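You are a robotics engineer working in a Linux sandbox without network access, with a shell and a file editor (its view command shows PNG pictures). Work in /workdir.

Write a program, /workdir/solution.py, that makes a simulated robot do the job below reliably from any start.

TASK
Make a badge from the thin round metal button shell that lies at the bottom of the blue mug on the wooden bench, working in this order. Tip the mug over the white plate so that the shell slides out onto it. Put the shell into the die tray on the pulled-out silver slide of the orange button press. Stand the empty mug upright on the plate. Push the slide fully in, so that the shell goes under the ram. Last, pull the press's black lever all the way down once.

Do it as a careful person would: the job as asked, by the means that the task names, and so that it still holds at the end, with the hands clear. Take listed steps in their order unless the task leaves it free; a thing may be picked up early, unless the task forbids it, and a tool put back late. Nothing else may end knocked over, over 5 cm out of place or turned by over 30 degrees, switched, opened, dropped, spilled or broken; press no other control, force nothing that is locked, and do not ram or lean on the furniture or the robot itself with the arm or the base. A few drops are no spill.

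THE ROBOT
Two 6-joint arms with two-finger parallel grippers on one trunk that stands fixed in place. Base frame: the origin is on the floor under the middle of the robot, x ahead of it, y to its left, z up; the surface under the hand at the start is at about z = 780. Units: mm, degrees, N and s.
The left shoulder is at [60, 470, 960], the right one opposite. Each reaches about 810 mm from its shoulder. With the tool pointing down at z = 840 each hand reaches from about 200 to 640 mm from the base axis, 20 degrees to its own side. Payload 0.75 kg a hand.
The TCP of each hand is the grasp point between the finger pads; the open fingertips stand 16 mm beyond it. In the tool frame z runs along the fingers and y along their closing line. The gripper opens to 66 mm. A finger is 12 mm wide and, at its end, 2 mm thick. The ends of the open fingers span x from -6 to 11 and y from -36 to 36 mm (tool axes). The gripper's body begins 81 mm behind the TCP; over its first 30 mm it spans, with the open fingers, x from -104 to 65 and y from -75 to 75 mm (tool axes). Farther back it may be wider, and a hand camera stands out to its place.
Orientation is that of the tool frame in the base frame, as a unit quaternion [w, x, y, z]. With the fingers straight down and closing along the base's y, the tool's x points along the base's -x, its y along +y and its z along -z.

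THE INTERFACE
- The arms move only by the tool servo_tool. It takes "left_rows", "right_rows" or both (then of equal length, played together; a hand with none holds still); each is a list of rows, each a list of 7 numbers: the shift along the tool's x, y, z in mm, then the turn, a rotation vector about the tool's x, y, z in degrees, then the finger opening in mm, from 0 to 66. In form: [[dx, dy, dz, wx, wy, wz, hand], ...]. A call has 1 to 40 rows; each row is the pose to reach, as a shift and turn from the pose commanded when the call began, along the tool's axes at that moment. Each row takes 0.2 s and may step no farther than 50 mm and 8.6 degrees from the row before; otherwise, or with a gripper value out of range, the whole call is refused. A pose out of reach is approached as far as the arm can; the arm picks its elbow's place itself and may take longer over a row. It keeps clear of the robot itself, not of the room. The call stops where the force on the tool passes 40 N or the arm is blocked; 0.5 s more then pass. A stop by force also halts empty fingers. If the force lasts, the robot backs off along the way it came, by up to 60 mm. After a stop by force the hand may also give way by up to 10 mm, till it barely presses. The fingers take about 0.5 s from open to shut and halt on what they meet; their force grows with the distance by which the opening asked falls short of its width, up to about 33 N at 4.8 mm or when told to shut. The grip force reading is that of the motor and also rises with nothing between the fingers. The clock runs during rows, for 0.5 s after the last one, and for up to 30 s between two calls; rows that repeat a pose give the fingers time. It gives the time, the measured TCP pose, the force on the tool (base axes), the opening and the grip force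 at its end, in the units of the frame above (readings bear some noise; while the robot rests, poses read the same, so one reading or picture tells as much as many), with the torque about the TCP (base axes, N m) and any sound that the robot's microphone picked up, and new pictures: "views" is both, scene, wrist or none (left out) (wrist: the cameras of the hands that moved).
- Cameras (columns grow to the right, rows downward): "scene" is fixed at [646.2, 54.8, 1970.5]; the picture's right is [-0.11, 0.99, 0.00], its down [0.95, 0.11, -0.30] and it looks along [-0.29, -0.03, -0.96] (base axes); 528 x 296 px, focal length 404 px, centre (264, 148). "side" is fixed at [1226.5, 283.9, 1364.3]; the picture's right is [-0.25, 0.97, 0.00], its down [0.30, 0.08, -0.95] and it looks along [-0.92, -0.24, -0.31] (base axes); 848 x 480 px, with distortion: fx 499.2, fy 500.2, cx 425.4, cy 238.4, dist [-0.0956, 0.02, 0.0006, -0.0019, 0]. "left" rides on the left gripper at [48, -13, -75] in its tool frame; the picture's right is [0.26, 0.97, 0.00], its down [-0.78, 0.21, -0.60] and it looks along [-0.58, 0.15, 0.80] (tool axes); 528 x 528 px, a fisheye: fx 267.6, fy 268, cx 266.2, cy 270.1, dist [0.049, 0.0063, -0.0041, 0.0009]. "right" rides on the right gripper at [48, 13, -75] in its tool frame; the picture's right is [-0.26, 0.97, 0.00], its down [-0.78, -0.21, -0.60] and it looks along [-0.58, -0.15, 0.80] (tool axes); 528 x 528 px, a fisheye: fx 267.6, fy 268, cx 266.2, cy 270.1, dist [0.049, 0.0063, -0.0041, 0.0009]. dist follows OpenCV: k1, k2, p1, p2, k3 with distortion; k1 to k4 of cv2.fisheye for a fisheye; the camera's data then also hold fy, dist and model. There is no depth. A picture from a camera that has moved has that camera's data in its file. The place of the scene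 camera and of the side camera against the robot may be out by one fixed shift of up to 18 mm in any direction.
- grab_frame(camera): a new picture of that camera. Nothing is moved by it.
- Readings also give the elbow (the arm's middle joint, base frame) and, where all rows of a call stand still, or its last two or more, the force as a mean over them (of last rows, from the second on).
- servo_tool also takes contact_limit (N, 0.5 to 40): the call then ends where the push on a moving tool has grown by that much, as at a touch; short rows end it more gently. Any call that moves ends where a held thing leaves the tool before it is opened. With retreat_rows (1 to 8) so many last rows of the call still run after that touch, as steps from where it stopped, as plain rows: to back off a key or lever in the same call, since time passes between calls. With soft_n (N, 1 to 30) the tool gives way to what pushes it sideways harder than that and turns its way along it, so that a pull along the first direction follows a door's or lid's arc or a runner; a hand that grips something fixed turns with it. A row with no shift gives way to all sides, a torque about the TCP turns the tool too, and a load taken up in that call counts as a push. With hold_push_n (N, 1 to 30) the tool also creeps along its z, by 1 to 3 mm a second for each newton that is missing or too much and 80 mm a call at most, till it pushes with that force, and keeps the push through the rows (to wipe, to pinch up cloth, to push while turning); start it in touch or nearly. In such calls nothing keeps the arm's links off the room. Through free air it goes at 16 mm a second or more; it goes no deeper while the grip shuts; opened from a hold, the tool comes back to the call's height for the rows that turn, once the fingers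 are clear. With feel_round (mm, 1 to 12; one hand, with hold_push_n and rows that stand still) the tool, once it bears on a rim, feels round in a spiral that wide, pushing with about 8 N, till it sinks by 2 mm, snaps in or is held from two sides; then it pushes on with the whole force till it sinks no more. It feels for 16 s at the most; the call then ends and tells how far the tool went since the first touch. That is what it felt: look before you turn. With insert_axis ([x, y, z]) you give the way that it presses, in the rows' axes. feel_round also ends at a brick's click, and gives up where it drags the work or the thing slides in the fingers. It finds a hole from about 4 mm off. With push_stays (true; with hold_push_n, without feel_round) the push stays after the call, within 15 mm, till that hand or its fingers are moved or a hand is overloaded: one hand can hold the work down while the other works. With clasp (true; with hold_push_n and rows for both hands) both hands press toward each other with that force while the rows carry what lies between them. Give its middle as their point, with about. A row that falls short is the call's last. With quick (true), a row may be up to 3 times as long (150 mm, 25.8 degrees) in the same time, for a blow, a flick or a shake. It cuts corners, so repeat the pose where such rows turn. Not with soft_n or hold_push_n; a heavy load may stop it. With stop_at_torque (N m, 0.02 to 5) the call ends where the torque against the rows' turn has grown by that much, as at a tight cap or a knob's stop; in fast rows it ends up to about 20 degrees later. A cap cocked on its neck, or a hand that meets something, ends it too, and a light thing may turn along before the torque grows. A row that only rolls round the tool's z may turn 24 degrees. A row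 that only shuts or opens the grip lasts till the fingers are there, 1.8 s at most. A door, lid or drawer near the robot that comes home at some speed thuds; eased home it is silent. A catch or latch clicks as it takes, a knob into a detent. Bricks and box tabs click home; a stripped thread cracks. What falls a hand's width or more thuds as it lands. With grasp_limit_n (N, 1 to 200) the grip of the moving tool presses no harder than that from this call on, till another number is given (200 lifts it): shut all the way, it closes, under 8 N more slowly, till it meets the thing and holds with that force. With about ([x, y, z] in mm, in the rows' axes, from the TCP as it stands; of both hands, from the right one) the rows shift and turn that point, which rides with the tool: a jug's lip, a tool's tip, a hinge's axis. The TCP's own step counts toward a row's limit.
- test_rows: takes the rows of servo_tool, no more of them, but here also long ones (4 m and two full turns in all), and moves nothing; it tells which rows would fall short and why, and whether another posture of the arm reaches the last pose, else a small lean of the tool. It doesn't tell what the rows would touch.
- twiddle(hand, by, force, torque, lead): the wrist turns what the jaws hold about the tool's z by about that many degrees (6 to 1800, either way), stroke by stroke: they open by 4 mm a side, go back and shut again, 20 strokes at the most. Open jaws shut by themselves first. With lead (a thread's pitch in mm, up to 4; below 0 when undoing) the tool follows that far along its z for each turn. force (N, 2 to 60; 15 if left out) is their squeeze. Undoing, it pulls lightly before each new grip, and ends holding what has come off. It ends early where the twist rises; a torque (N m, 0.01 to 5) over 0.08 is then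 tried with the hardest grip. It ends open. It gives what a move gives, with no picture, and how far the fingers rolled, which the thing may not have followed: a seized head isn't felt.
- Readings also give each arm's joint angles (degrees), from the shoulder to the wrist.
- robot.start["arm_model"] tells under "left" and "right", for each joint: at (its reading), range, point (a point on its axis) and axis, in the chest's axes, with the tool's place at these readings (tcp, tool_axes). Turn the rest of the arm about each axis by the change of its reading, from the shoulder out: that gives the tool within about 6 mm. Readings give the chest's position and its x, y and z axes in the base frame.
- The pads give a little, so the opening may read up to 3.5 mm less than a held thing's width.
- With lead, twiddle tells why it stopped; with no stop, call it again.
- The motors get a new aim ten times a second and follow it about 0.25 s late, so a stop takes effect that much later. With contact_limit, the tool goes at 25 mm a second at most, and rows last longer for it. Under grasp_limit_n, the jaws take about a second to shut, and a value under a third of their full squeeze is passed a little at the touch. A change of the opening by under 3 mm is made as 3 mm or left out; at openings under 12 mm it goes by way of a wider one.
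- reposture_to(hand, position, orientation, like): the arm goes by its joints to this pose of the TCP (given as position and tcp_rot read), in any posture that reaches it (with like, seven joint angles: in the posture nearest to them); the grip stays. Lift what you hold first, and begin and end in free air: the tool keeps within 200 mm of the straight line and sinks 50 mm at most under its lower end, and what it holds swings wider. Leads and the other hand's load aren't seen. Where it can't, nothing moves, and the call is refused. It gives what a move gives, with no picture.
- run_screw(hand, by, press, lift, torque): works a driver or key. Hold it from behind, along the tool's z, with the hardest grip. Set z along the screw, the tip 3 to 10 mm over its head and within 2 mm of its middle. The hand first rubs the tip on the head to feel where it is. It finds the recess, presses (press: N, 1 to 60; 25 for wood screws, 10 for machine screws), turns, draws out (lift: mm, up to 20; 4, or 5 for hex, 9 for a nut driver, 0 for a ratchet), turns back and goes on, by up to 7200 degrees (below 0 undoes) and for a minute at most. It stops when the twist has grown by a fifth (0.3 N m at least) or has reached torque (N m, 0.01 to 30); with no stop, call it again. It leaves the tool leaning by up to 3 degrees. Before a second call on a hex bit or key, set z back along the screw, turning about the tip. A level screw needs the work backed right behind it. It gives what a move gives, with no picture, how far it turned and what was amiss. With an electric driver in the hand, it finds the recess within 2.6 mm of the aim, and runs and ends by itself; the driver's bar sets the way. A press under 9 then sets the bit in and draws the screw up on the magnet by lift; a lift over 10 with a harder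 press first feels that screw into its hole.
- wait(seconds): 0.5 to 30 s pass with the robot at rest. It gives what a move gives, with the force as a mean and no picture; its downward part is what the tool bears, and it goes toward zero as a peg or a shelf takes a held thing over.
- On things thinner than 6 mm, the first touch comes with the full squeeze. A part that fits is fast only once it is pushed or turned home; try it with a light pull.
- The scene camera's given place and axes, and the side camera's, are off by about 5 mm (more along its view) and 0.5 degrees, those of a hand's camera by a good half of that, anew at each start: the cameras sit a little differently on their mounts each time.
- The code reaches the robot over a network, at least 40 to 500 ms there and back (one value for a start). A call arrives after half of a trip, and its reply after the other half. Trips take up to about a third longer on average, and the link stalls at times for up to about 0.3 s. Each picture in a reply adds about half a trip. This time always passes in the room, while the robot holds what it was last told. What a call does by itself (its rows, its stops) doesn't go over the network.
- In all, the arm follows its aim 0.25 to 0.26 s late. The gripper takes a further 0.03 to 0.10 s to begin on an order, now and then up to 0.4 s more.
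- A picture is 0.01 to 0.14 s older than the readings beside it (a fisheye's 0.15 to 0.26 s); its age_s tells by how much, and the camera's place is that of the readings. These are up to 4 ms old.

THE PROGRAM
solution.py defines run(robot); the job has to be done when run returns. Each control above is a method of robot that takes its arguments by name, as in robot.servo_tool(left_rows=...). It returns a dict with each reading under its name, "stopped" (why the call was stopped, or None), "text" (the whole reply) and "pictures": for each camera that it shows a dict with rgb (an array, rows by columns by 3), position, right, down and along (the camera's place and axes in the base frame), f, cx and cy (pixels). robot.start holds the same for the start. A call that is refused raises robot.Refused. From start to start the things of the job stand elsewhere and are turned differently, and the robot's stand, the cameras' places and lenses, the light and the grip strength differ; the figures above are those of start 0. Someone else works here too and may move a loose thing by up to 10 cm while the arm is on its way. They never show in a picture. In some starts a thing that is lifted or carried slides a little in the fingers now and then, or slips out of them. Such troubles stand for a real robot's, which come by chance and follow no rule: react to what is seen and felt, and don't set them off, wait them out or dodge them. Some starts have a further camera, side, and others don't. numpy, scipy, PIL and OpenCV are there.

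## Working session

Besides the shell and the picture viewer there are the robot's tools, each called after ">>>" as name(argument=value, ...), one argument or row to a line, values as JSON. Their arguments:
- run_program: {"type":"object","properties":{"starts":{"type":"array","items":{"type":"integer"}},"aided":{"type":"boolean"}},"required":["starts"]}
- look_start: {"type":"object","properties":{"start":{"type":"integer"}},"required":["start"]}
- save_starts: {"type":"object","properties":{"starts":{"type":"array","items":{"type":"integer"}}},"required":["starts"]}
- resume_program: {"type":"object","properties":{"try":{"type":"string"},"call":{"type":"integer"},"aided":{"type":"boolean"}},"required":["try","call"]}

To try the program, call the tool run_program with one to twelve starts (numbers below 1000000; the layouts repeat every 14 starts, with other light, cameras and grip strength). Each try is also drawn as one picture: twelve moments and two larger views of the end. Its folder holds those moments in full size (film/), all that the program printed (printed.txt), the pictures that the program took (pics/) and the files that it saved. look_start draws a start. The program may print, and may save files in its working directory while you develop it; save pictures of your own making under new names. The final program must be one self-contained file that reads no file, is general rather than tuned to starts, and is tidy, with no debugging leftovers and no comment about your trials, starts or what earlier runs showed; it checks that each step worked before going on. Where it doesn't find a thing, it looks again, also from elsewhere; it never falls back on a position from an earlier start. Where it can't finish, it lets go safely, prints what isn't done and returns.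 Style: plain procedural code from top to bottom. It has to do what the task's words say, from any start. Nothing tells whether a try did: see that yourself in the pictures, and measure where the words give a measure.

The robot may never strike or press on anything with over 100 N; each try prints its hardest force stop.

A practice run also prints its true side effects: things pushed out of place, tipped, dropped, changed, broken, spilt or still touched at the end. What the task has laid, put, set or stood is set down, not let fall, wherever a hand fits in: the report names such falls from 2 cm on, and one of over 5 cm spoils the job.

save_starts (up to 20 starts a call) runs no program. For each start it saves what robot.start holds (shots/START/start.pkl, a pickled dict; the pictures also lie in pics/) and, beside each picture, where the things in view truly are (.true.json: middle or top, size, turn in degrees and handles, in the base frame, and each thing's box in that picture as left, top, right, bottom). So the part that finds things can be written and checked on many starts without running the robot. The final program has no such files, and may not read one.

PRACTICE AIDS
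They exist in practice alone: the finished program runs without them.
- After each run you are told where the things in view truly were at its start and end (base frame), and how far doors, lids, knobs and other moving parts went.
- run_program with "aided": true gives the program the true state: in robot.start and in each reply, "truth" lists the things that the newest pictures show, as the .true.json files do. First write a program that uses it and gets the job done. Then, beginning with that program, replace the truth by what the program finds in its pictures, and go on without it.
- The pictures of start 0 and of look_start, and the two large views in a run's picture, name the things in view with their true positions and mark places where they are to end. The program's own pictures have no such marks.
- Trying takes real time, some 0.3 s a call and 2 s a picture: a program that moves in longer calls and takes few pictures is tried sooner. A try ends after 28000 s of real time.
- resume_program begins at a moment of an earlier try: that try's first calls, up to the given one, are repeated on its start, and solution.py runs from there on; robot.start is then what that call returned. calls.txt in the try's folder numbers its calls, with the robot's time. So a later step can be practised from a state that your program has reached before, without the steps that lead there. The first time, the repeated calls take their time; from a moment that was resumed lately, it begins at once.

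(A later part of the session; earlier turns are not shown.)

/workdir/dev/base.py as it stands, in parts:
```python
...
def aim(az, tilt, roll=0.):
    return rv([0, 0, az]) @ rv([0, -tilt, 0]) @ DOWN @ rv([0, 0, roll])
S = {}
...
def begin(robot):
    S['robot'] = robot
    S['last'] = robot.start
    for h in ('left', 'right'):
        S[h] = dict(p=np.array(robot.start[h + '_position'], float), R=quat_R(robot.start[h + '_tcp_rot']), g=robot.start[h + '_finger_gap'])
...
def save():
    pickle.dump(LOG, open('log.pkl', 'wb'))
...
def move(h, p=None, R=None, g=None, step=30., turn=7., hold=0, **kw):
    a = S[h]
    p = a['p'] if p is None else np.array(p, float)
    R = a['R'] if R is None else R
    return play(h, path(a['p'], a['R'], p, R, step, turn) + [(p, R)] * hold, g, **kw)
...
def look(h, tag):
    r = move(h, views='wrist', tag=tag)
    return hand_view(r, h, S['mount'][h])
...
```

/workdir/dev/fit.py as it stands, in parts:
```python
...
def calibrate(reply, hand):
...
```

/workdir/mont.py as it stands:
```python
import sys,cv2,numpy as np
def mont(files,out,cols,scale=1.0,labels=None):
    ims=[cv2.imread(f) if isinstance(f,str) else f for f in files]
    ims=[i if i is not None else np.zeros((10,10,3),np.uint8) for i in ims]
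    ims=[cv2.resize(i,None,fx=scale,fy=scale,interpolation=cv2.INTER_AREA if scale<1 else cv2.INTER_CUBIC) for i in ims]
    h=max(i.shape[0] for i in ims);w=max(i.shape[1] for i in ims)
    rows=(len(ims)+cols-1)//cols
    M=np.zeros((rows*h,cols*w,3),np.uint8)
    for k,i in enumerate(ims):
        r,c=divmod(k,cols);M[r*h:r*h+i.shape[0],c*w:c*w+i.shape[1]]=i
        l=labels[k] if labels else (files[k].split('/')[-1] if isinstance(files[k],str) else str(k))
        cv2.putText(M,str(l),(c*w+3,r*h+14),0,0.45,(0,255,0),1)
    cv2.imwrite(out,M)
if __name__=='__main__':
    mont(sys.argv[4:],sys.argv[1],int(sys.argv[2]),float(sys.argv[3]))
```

>>> run_program(
  starts=[0],
  aided=true,
)

```text
start 0: the program ran to its end; ended at 61 s after 39 calls; force stops 0; side effects: mug tipped; mug is still touched; picture: runs/005_start0/film.png
truly, at the start (base frame, mm): mug middle [470.0, 248.0, 827.0], turned 90.0 degrees; dinner plate middle [422.0, 12.0, 792.0], turned -3.0 degrees; button shell middle [470.0, 230.0, 790.0], turned 90.0 degrees; button press die slide inside top [550.0, -250.0, 807.0], turned -90.0 degrees; button press die slide middle [541.0, -250.0, 808.0], slid to 100.0 (shut 0.0, open 100.0); button press lever middle [632.0, -250.0, 1065.0], turned to -0.0 degrees (shut 0.0, open 48.0)
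truly, at the end (base frame, mm): mug middle [450.0, 21.0, 929.0], turned -100.0 degrees; dinner plate middle [422.0, 12.0, 792.0], turned -3.0 degrees; button shell middle [424.0, 24.0, 790.0], turned -145.0 degrees; button press die slide inside top [550.0, -250.0, 807.0], turned -90.0 degrees; button press die slide middle [541.0, -250.0, 808.0], slid to 100.0 (shut 0.0, open 100.0); button press lever middle [632.0, -250.0, 1065.0], turned to -0.0 degrees (shut 0.0, open 48.0); button press ram middle [650.0, -250.0, 874.0], slid to 0.0 (shut 0.0, open 35.0); highlighter middle [720.0, -78.0, 787.0], turned 96.0 degrees; button press middle [625.0, -250.0, 875.0], turned -90.0 degrees; pencil middle [611.0, 214.0, 783.0], turned -52.0 degrees; pencil middle [643.0, 214.0, 783.0], turned 89.0 degrees; pencil middle [682.0, 214.0, 783.0], turned 95.0 degrees; pencil middle [713.0, 214.0, 783.0], turned 82.0 degrees; electric pencil sharpener shavings drawer middle [833.0, 20.0, 808.0], slid to 0.0 (shut 0.0, open 55.0); electric pencil sharpener middle [858.0, 20.0, 847.0], turned -90.0 degrees
truly, parts that move: button press die slide slides from 0 (shut) to 100 (open) mm: 100 at the start, 100 to 100 on the way, 100 at the end; button press lever turns from 0 (shut) to 48 (open) degrees: -0 at the start, -0 to -0 on the way, -0 at the end; electric pencil sharpener shavings drawer slides from 0 (shut) to 55 (open) mm: 0 at the start, 0 to 0 on the way, 0 at the end; button press ram slides from 0 (shut) to 35 (open) mm: 0 at the start, 0 to 0 on the way, 0 at the end
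settled 0 [-0.1  1.1  0. ] [0.3 0.7 0.2]
[roll(130, 15, 803)] t=52.8 left cmd [448.9 -11.1 912.4] err [ 1.2  4.7 -8.8] rot [0.3 0.7 0.2] F [-6.4, 15.4, 3.7] gap 9.9 gf 32.5 q [65.7, 43.0, 0.0, 84.2, -97.9, 53.6, -5.3] stop None
      mug [459.0, 37.0, 873.0] yaw -94.0 tilt 129 [790.0, 957.0] [[451.0, -10.0, 900.0]]
      button shell [424.0, 24.0, 790.0] yaw -145.0 tilt 180 [786.0, 793.0] None
      dinner plate [422.0, 12.0, 792.0] yaw -3.0 tilt 0 [780.0, 805.0] None
   held [ 62.1 -61.4  27.4] rot [-1.1  9.9 10.3] 0.6 foot [489.  75. 890.] tilt 125.0
elev -45.03815017266867
[roll(145, 15, 803)] t=54.9 left cmd [434.2 -28.8 898.6] err [ 1.7  5.  -9.1] rot [0.5 0.6 0.4] F [-6.1, 17.6, 2.7] gap 9.9 gf 33.0 q [68.1, 46.5, 0.0, 80.5, -96.1, 55.8, -21.0] stop None
   settled 0 [ 0.4  0.2 -0.3] [0.5 0.6 0.4]
[roll(145, 15, 803)] t=55.8 left cmd [434.2 -28.8 898.6] err [ 1.7  4.8 -9.1] rot [0.4 0.6 0.5] F [-5.6, 16.0, 2.0] gap 9.9 gf 32.8 q [68.1, 46.5, 0.0, 80.4, -96.0, 55.8, -21.0] stop None
      mug [449.0, 24.0, 871.0] yaw -99.0 tilt 138 [793.0, 950.0] [[437.0, -27.0, 885.0]]
      button shell [424.0, 24.0, 790.0] yaw -145.0 tilt 180 [786.0, 793.0] None
      dinner plate [422.0, 12.0, 792.0] yaw -3.0 tilt 0 [780.0, 805.0] None
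   held [ 63.6 -61.2  24.6] rot [-4.8 14.9  9.5] 0.67 foot [478.  57. 900.] tilt 139.0
[settle] t=58.2 left cmd [434.2 -28.8 958.6] err [  0.9   4.4 -36.6] rot [2.6 1.4 0.4] F [5.4, -12.0, -12.6] gap 9.9 gf 33.1 q [68.1, 42.6, 0.0, 80.3, -92.7, 55.3, -28.0] stop None
[settle] t=59.7 left cmd [435.  -28.4 986.1] err [  0.4   3.1 -39.5] rot [3.2 1.6 0.2] F [0.2, -2.5, -12.6] gap 9.9 gf 32.5 q [68.1, 40.2, 0.0, 80.2, -92.1, 55.1, -28.9] stop None
   settled 2 [-0.5 -1.3 -2.9] [ 0.5  0.2 -0.2]
[up] t=60.6 left cmd [435.  -28.4 986.1] err [  0.4   2.7 -38.8] rot [3.1 1.6 0.3] F [0.7, -2.6, -13.3] gap 9.9 gf 33.3 q [68.1, 40.1, 0.0, 80.1, -92.1, 55.0, -28.9] stop None
      mug [450.0, 22.0, 929.0] yaw -100.0 tilt 139 [850.0, 1007.0] [[436.0, -29.0, 943.0]]
      button shell [424.0, 24.0, 790.0] yaw -145.0 tilt 180 [786.0, 793.0] None
      dinner plate [422.0, 12.0, 792.0] yaw -3.0 tilt 0 [780.0, 805.0] None
   held [ 63.1 -60.5  23.8] rot [-2.8 15.  10.8] 0.55 foot [478.  54. 958.] tilt 140.0
      mug [450.0, 21.0, 929.0] yaw -100.0 tilt 139 [851.0, 1008.0] [[436.0, -29.0, 943.0]]
      button shell [424.0, 24.0, 790.0] yaw -145.0 tilt 180 [786.0, 793.0] None
      dinner plate [422.0, 12.0, 792.0] yaw -3.0 tilt 0 [780.0, 805.0] None
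```

```bash
cd /workdir; grep -v "dinner\|^\[settle\|settled" runs/005_start0/printed.txt | cut -c1-130 | sed -e 's/left cmd.*gap/gap/' | head -52; python3 mont.py m.png 5 0.7 $(ls runs/005_start0/pics/*_left.png | grep -v 000_ | sort | head -15)
```

```text
[pre] t=3.1 gap 66.0 gf 0.1 q [46.8, 1.3, 0.
[back70] t=7.0 gap 66.0 gf 0.0 q [41.4, 
   mug [477.2 229.8 781.5] [ 5.8 -4.3  4.   1.8  0.3  1.4] 0.65
[back32] t=12.2 gap 21.8 gf 0.1 q [38.2, 17
   mug [477.9 227.4 783.6] [-5.   1.8 -3.1 -3.1 -4.9 -0.5] 0.6216216216216216
[back0] t=15.8 gap 21.4 gf 0.0 q [34.9, 
   mug [486.4 228.4 783.1] [13.6  0.1  1.8  2.1 -2.6 -5.9] 0.625
[shut] t=17.9 gap 13.3 gf 32.8 q [35.1, 25.
[held0] t=18.8 gap 13.3 gf 32.7 q [35.1, 25
      mug [477.0, 250.0, 829.0] yaw 82.0 tilt 1 [779.0, 878.0] [[485.0, 303.0, 838.0]]
      button shell [474.0, 232.0, 791.0] yaw 82.0 tilt 1 [787.0, 796.0] None
   held [ 49.5 -67.7  28.8] rot [ 9.8 -0.5  7.1] 0.6 foot [486. 229. 783.] tilt 6.0
[held1] t=22.4 gap 9.9 gf 32.8 q [35.1, 2
      mug [479.0, 249.0, 837.0] yaw 86.0 tilt 12 [776.0, 898.0] [[484.0, 300.0, 855.0]]
      button shell [475.0, 237.0, 797.0] yaw 85.0 tilt 12 [785.0, 808.0] None
   held [ 58.4 -58.9  32.9] rot [ 2.4  2.8 13.4] 0.8 foot [484. 237. 790.] tilt 8.0
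[held2] t=26.5 gap 9.9 gf 33.0 q [35.0
      mug [479.0, 251.0, 878.0] yaw 86.0 tilt 12 [817.0, 939.0] [[483.0, 302.0, 897.0]]
      button shell [476.0, 239.0, 838.0] yaw 86.0 tilt 12 [827.0, 849.0] None
   held [ 59.9 -58.5  34. ] rot [ 2.8  3.8 13.9] 0.69 foot [484. 239. 831.] tilt 8.0
[over] t=33.6 gap 9.9 gf 32.8 q [54.8, 
      mug [443.0, 65.0, 906.0] yaw 72.0 tilt 17 [841.0, 972.0] [[459.0, 113.0, 927.0]]
      button shell [434.0, 56.0, 866.0] yaw 72.0 tilt 17 [851.0, 880.0] None
   held [ 62.  -57.6  24.2] rot [ 3.9  9.2 14.8] 0.72 foot [433.  59. 862.] tilt 14.0
elev 14.889617213130055
[roll(70, 20, 845)] t=39.3 gap 9.9 gf 32.6
[roll(70, 20, 845)] t=40.2 gap 9.9 gf 32.6
      mug [480.0, 91.0, 906.0] yaw 3.0 tilt 79 [832.0, 981.0] [[494.0, 86.0, 958.0]]
      button shell [493.0, 121.0, 877.0] yaw 2.0 tilt 79 [842.0, 911.0] None
   held [ 59.9 -61.1  31.4] rot [ 7.   1.9 13.2] 0.62 foot [500. 124. 875.] tilt 70.0
elev -11.276336000829719
[roll(105, 15, 828)] t=43.4 gap 9.9 gf 32.
[roll(105, 15, 828)] t=45.4 gap 9.9 gf 33.0
      mug [478.0, 56.0, 892.0] yaw -82.0 tilt 111 [811.0, 973.0] [[477.0, 23.0, 935.0]]
      button shell [488.0, 76.0, 864.0] yaw -109.0 tilt 152 [843.0, 884.0] None
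   held [ 60.8 -61.8  26.9] rot [ 3.8  8.3 10.9] 0.54 foot [504.  97. 889.] tilt 104.0
elev -21.917528679368203
[roll(115, 15, 815)] t=47.0 gap 9.9 gf 33.
[roll(115, 15, 815)] t=47.9 gap 9.9 gf 33.
      mug [468.0, 52.0, 881.0] yaw -86.0 tilt 118 [797.0, 965.0] [[465.0, 13.0, 918.0]]
      button shell [478.0, 76.0, 856.0] yaw -113.0 tilt 145 [834.0, 878.0] None
   held [ 57.7 -60.6  36.2] rot [ 1.2  2.4 11.8] 0.58 foot [503.  89. 882.] tilt 110.0
elev -25.621478913064088
[roll(122, 15, 808)] t=49.4 left cmd [ 4.571e+02 -1.000e-01  9.215e+02] err [ 1.4  4.1 -8.4] rot [0.5 0.8 0.2] F [-6.0, 15.7, 2.4]
[roll(122, 15, 808)] t=50.4 left cmd [ 4.571e+02 -1.000e-01  9.215e+02] err [ 1.4  3.9 -8.4] rot [0.5 0.8 0.2] F [-6.3, 14.4, 2.3]
      mug [465.0, 43.0, 877.0] yaw -90.0 tilt 124 [793.0, 962.0] [[459.0, 0.0, 910.0]]
      button shell [476.0, 69.0, 854.0] yaw -115.0 tilt 139 [830.0, 878.0] None
   held [ 59.5 -60.2  30.1] rot [ 2.   7.3 12.4] 0.67 foot [496.  81. 887.] tilt 118.0
elev -34.12081478694493
[roll(130, 15, 803)] t=51.9 gap 9.9 gf 33.
[roll(130, 15, 803)] t=52.8 gap 9.9 gf 32.
      mug [459.0, 37.0, 873.0] yaw -94.0 tilt 129 [790.0, 957.0] [[451.0, -10.0, 900.0]]
```

View /workdir/m.png

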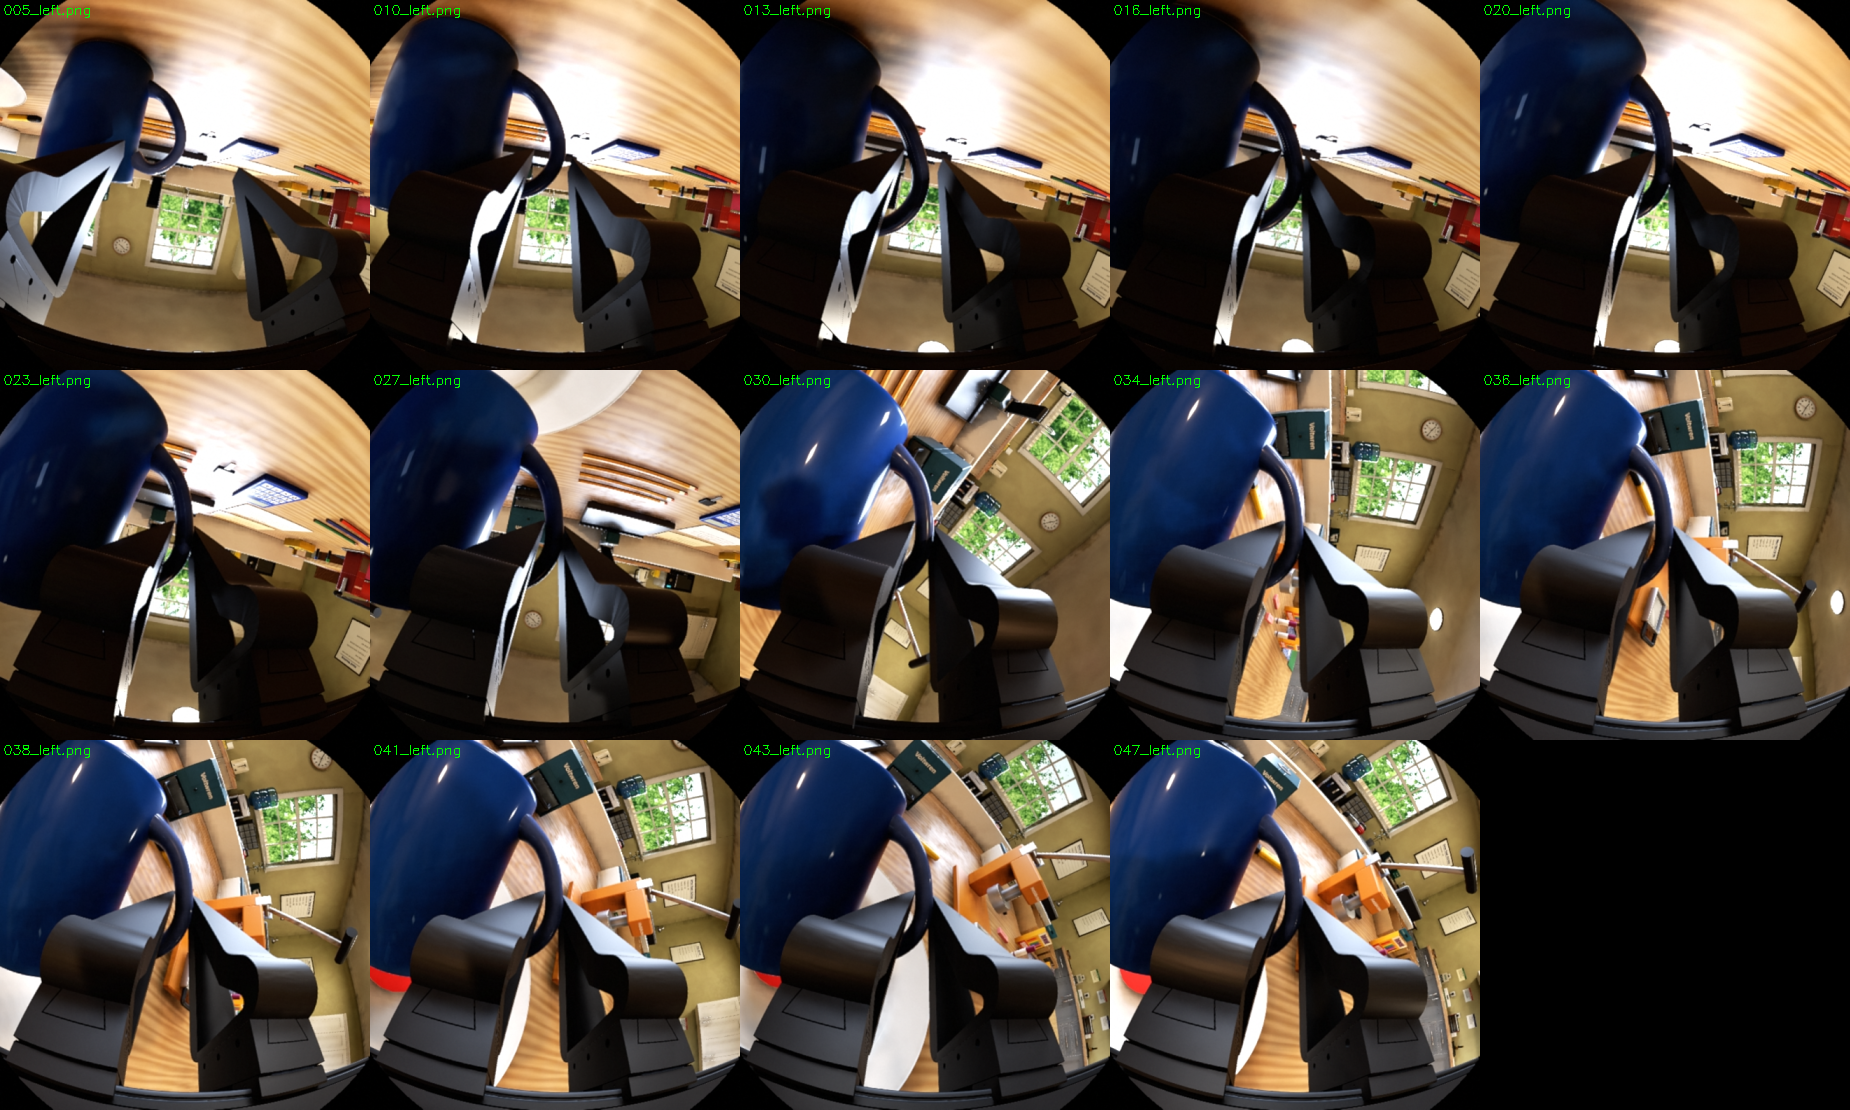

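```bash
cd /workdir/dev
cat > e5.py <<'E'
def run(robot):
    begin(robot)
    S['left']['p'] += [0, 0, 38]; S['left']['g'] = 0
    r = move('right', views='wrist', tag='cal')
    S['mount'] = {'right': calibrate(r, 'right')}
    move('left', [430, 200, 980], aim(-10, 60, 0), tag='away')
    sh = np.array([424, 24, 786.]); tr = np.array([550, -250, 807.])
    move('right', [400, -200, 1000], aim(45, 20))
    for d, h, az, t in ((60, 200, 52, 10), (60, 120, 52, 25), (20, 70, 52, 38), (10, 40, 52, 38), (10, 60, 80, 30)):
        R = aim(az, t); u = np.array([np.cos(np.radians(az)), np.sin(np.radians(az)), 0])
        move('right', sh - d * u + [0, 0, h], R, hold=1); look('right', f'sh{h}')
    move('right', [400, -150, 950], aim(45, 30))
    for d, h, az, t in ((100, 150, 60, 30), (60, 90, 45, 38), (20, 50, 45, 38), (100, 90, 0, 38), (130, 60, 0, 50), (150, 200, 0, 40), (130, 290, 0, 60), (150, 150, -30, 40)):
        R = aim(az, t); u = np.array([np.cos(np.radians(az)), np.sin(np.radians(az)), 0])
        move('right', tr - d * u + [0, 0, h], R, hold=1); look('right', f'tr{d}_{h}_{az}')
    save()
E
cat base.py cam.py fit.py e5.py > ../solution.py; tail -2 ../runs/005_start0/calls.txt
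```

```text
38 60.6 s servo_tool
39 60.9 s grab_frame
```

>>> resume_program(
  try="005_start0",
  call=38,
  aided=true,
)

```text
start 0: the program ran to its end; ended at 108 s after 30 calls; force stops 0; side effects: mug is still touched; picture: runs/006_start0/film.png
truly, at the start (base frame, mm): mug middle [470.0, 248.0, 827.0], turned 90.0 degrees; dinner plate middle [422.0, 12.0, 792.0], turned -3.0 degrees; button shell middle [470.0, 230.0, 790.0], turned 90.0 degrees; button press die slide inside top [550.0, -250.0, 807.0], turned -90.0 degrees; button press die slide middle [541.0, -250.0, 808.0], slid to 100.0 (shut 0.0, open 100.0); button press lever middle [632.0, -250.0, 1065.0], turned to -0.0 degrees (shut 0.0, open 48.0)
truly, at the end (base frame, mm): mug middle [420.0, 149.0, 936.0], turned 77.0 degrees; dinner plate middle [422.0, 12.0, 792.0], turned -3.0 degrees; button shell middle [424.0, 24.0, 790.0], turned -145.0 degrees; button press die slide inside top [550.0, -250.0, 807.0], turned -90.0 degrees; button press die slide middle [541.0, -250.0, 808.0], slid to 100.0 (shut 0.0, open 100.0); button press lever middle [632.0, -250.0, 1065.0], turned to -0.0 degrees (shut 0.0, open 48.0); pencil middle [611.0, 214.0, 783.0], turned -52.0 degrees; button press ram middle [650.0, -250.0, 874.0], slid to 0.0 (shut 0.0, open 35.0); pencil middle [643.0, 214.0, 783.0], turned 89.0 degrees; button press middle [625.0, -250.0, 875.0], turned -90.0 degrees; pencil middle [682.0, 214.0, 783.0], turned 95.0 degrees; cupboard key middle [630.0, 357.0, 782.0], turned 180.0 degrees; pencil middle [713.0, 214.0, 783.0], turned 82.0 degrees; block eraser middle [620.0, -420.0, 785.0], turned 100.0 degrees; highlighter middle [720.0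, -78.0, 787.0], turned 96.0 degrees; pocket calculator middle [660.0, 440.0, 785.0], turned -86.0 degrees
truly, parts that move: button press die slide slides from 0 (shut) to 100 (open) mm: 100 at the start, 100 to 100 on the way, 100 at the end; button press lever turns from 0 (shut) to 48 (open) degrees: -0 at the start, -0 to -0 on the way, -0 at the end; electric pencil sharpener shavings drawer slides from 0 (shut) to 55 (open) mm: 0 at the start, 0 to 0 on the way, 0 at the end; button press ram slides from 0 (shut) to 35 (open) mm: 0 at the start, 0 to 0 on the way, 0 at the end
 err [3.4 0.  5.7] rot [-0.2 -0.7  0.3] F [2.5, -0.6, 6.8] gap 66.0 gf 0.0 q [14.1, 14.2, 0.0, 111.9, 44.4, 26.7, -66.9] stop None
[tr60_90_45] t=91.1 right cmd [ 507.6 -292.4  897. ] err [3.3 0.  5.4] rot [-0.1 -0.6  0.1] F [1.4, -0.4, 6.6] gap 66.0 gf 0.0 q [14.1, 14.2, 0.0, 111.9, 44.4, 26.6, -66.9] stop None
[] t=92.4 right cmd [ 535.9 -264.1  857. ] err [-1.1 -2.4  0.8] rot [-0.5  0.2  0.1] F [-12.3, -4.3, 5.4] gap 66.0 gf 0.2 q [16.8, 24.1, 0.0, 106.1, 48.0, 22.8, -69.0] stop None
[tr20_50_45] t=93.4 right cmd [ 535.9 -264.1  857. ] err [-0.9 -2.3  0.9] rot [-0.5  0.2  0.1] F [-11.3, -3.8, 5.4] gap 66.0 gf 0.0 q [16.8, 24.1, 0.0, 106.1, 48.0, 22.8, -69.0] stop None
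[] t=95.8 right cmd [ 450. -250.  897.] err [  2.6  -1.4 -11.3] rot [-1.2  1.   0.3] F [12.6, 7.4, -7.6] gap 66.0 gf 0.0 q [39.1, 12.4, 0.0, 118.1, -51.6, 29.9, 79.7] stop None
[tr100_90_0] t=96.7 right cmd [ 450. -250.  897.] err [  2.5  -1.5 -11.2] rot [-1.2  1.   0.3] F [11.3, 7.8, -5.7] gap 66.0 gf 0.0 q [39.1, 12.4, 0.0, 118.1, -51.6, 29.9, 79.7] stop None
[] t=98.1 right cmd [ 420. -250.  867.] err [4.9 0.3 4. ] rot [ 0.2 -0.4 -0.2] F [2.4, 1.1, 6.3] gap 66.0 gf 0.0 q [46.2, 13.0, 0.0, 130.2, -94.7, 33.9, 129.5] stop None
[tr130_60_0] t=99.0 right cmd [ 420. -250.  867.] err [4.8 0.2 3.8] rot [ 0.1 -0.4 -0.2] F [2.3, -0.2, 6.3] gap 66.0 gf 0.1 q [46.3, 13.1, 0.0, 130.3, -94.7, 34.0, 129.5] stop None
[] t=101.0 right cmd [ 400. -250. 1007.] err [ -0.2  -0.1 -14. ] rot [-1.7  0.6  0.4] F [2.4, 2.5, -9.9] gap 66.0 gf 0.2 q [46.4, -5.1, 0.0, 118.0, -40.6, 46.3, 68.7] stop None
[tr150_200_0] t=101.9 right cmd [ 400. -250. 1007.] err [ -0.1   0.  -13.6] rot [-1.6  0.6  0.4] F [2.1, 1.3, -9.3] gap 66.0 gf 0.0 q [46.3, -5.1, 0.0, 117.9, -40.6, 46.3, 68.7] stop None
[] t=103.7 right cmd [ 420. -250. 1097.] err [  2.    1.6 -13.9] rot [-1.6  1.2  0.2] F [3.3, -0.4, -7.8] gap 66.0 gf 0.0 q [49.5, -10.3, 0.0, 115.6, -61.7, 48.4, 81.1] stop None
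[tr130_290_0] t=104.6 right cmd [ 420. -250. 1097.] err [  1.9   1.4 -13.5] rot [-1.5  1.1  0.1] F [3.8, 1.0, -7.2] gap 66.0 gf 0.1 q [49.6, -10.3, 0.0, 115.6, -61.7, 48.5, 81.1] stop None
[] t=106.9 right cmd [ 420.1 -175.   957. ] err [ 1.1 -1.8 -0.3] rot [-0.4 -0.2  0.4] F [-7.9, -13.7, -1.4] gap 66.0 gf 0.1 q [55.2, 19.9, 0.0, 92.3, -43.4, 70.1, 100.9] stop None
[tr150_150_-30] t=107.8 right cmd [ 420.1 -175.   957. ] err [ 1.1 -1.5 -0.3] rot [-0.3 -0.4  0.3] F [-5.9, -9.5, -0.7] gap 66.0 gf 0.1 q [55.2, 19.9, 0.0, 92.2, -43.3, 70.2, 101.0] stop None
```

```bash
cd /workdir; ls -la . dev runs runs/006_start0 runs/006_start0/pics
```

```text
.:
total 13248
drwxr-xr-x  7 agent agent    4096 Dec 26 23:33 .
drwxr-xr-x 22 root  root     4096 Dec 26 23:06 ..
drwxr-xr-x  2 agent agent    4096 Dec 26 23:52 dev
-rw-r--r--  1 agent agent 2768814 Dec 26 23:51 m.png
-rw-r--r--  1 agent agent 1711782 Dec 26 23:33 m2.png
-rw-r--r--  1 agent agent 4625944 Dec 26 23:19 m_scene.png
-rw-r--r--  1 agent agent 4398662 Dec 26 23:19 m_side.png
-rw-r--r--  1 agent agent     866 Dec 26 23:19 mont.py
drwxr-xr-x  2 agent agent    4096 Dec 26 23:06 pics
drwxr-xr-x  7 agent agent    4096 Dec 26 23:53 runs
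drwxr-xr-x 22 agent agent    4096 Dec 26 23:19 shots
-rw-r--r--  1 agent agent   13777 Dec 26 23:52 solution.py
drwxr-xr-x  3 agent agent    4096 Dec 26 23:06 start0
-rw-r--r--  1 agent agent     658 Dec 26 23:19 summ.py

dev:
total 80
drwxr-xr-x 2 agent agent 4096 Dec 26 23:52 .
drwxr-xr-x 7 agent agent 4096 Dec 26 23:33 ..
-rw-r--r-- 1 agent agent  797 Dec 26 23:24 a1.py
-rw-r--r-- 1 agent agent  366 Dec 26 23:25 a2.py
-rw-r--r-- 1 agent agent  341 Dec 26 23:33 a3.py
-rw-r--r-- 1 agent agent  951 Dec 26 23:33 a4.py
-rw-r--r-- 1 agent agent 2165 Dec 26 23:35 a5.py
-rw-r--r-- 1 agent agent 1140 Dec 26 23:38 a6.py
-rw-r--r-- 1 agent agent  980 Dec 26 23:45 a7.py
-rw-r--r-- 1 agent agent 3290 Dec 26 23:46 base.py
-rw-r--r-- 1 agent agent 2017 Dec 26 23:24 cam.py
-rw-r--r-- 1 agent agent 1540 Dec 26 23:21 e1.py
-rw-r--r-- 1 agent agent 2185 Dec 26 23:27 e2.py
-rw-r--r-- 1 agent agent 2922 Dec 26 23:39 e3.py
-rw-r--r-- 1 agent agent 2961 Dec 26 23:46 e4.py
-rw-r--r-- 1 agent agent 1072 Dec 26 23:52 e5.py
-rw-r--r-- 1 agent agent 7398 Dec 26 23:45 fit.py
-rw-r--r-- 1 agent agent  955 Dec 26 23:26 ik.py
-rw-r--r-- 1 agent agent 1072 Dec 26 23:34 tools.py

runs:
total 28
drwxr-xr-x 7 agent agent 4096 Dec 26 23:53 .
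drwxr-xr-x 7 agent agent 4096 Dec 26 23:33 ..
drwxr-xr-x 4 agent agent 4096 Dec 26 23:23 002_start0
drwxr-xr-x 4 agent agent 4096 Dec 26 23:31 003_start0
drwxr-xr-x 4 agent agent 4096 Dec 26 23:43 004_start0
drwxr-xr-x 4 agent agent 4096 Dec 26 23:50 005_start0
drwxr-xr-x 4 agent agent 4096 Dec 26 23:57 006_start0

runs/006_start0:
total 13056
drwxr-xr-x 4 agent agent     4096 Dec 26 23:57 .
drwxr-xr-x 7 agent agent     4096 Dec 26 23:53 ..
-rw-r--r-- 1 agent agent     1420 Jan  1  1970 calls.txt
drwxr-xr-x 2 agent agent     4096 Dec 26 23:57 film
-rw-r--r-- 1 agent agent  1468219 Jan  1  1970 film.png
-rw-r--r-- 1 agent agent 11853693 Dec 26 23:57 log.pkl
drwxr-xr-x 2 agent agent     4096 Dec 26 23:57 pics
-rw-r--r-- 1 agent agent     5353 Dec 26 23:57 printed.txt
-rw-r--r-- 1 agent agent    13777 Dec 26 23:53 solution.py

runs/006_start0/pics:
total 6136
drwxr-xr-x 2 agent agent   4096 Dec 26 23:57 .
drwxr-xr-x 4 agent agent   4096 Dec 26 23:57 ..
-rw-r--r-- 1 agent agent    272 Jan  1  1970 048_left.json
-rw-r--r-- 1 agent agent 394131 Jan  1  1970 048_left.png
-rw-r--r-- 1 agent agent    274 Jan  1  1970 049_right.json
-rw-r--r-- 1 agent agent 423274 Jan  1  1970 049_right.png
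-rw-r--r-- 1 agent agent    268 Jan  1  1970 056_right.json
-rw-r--r-- 1 agent agent 419312 Jan  1  1970 056_right.png
-rw-r--r-- 1 agent agent    269 Jan  1  1970 058_right.json
-rw-r--r-- 1 agent agent 407582 Jan  1  1970 058_right.png
-rw-r--r-- 1 agent agent    270 Jan  1  1970 060_right.json
-rw-r--r-- 1 agent agent 404506 Jan  1  1970 060_right.png
-rw-r--r-- 1 agent agent    270 Jan  1  1970 063_right.json
-rw-r--r-- 1 agent agent 399830 Jan  1  1970 063_right.png
-rw-r--r-- 1 agent agent    270 Jan  1  1970 065_right.json
-rw-r--r-- 1 agent agent 397895 Jan  1  1970 065_right.png
-rw-r--r-- 1 agent agent    270 Jan  1  1970 069_right.json
-rw-r--r-- 1 agent agent 425951 Jan  1  1970 069_right.png
-rw-r--r-- 1 agent agent    269 Jan  1  1970 072_right.json
-rw-r--r-- 1 agent agent 421027 Jan  1  1970 072_right.png
-rw-r--r-- 1 agent agent    269 Jan  1  1970 074_right.json
-rw-r--r-- 1 agent agent 414414 Jan  1  1970 074_right.png
-rw-r--r-- 1 agent agent    271 Jan  1  1970 077_right.json
-rw-r--r-- 1 agent agent 411403 Jan  1  1970 077_right.png
-rw-r--r-- 1 agent agent    272 Jan  1  1970 079_right.json
-rw-r--r-- 1 agent agent 406594 Jan  1  1970 079_right.png
-rw-r--r-- 1 agent agent    271 Jan  1  1970 082_right.json
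-rw-r--r-- 1 agent agent 414942 Jan  1  1970 082_right.png
-rw-r--r-- 1 agent agent    271 Jan  1  1970 084_right.json
-rw-r--r-- 1 agent agent 419074 Jan  1  1970 084_right.png
-rw-r--r-- 1 agent agent    271 Jan  1  1970 087_right.json
-rw-r--r-- 1 agent agent 419032 Jan  1  1970 087_right.png
```

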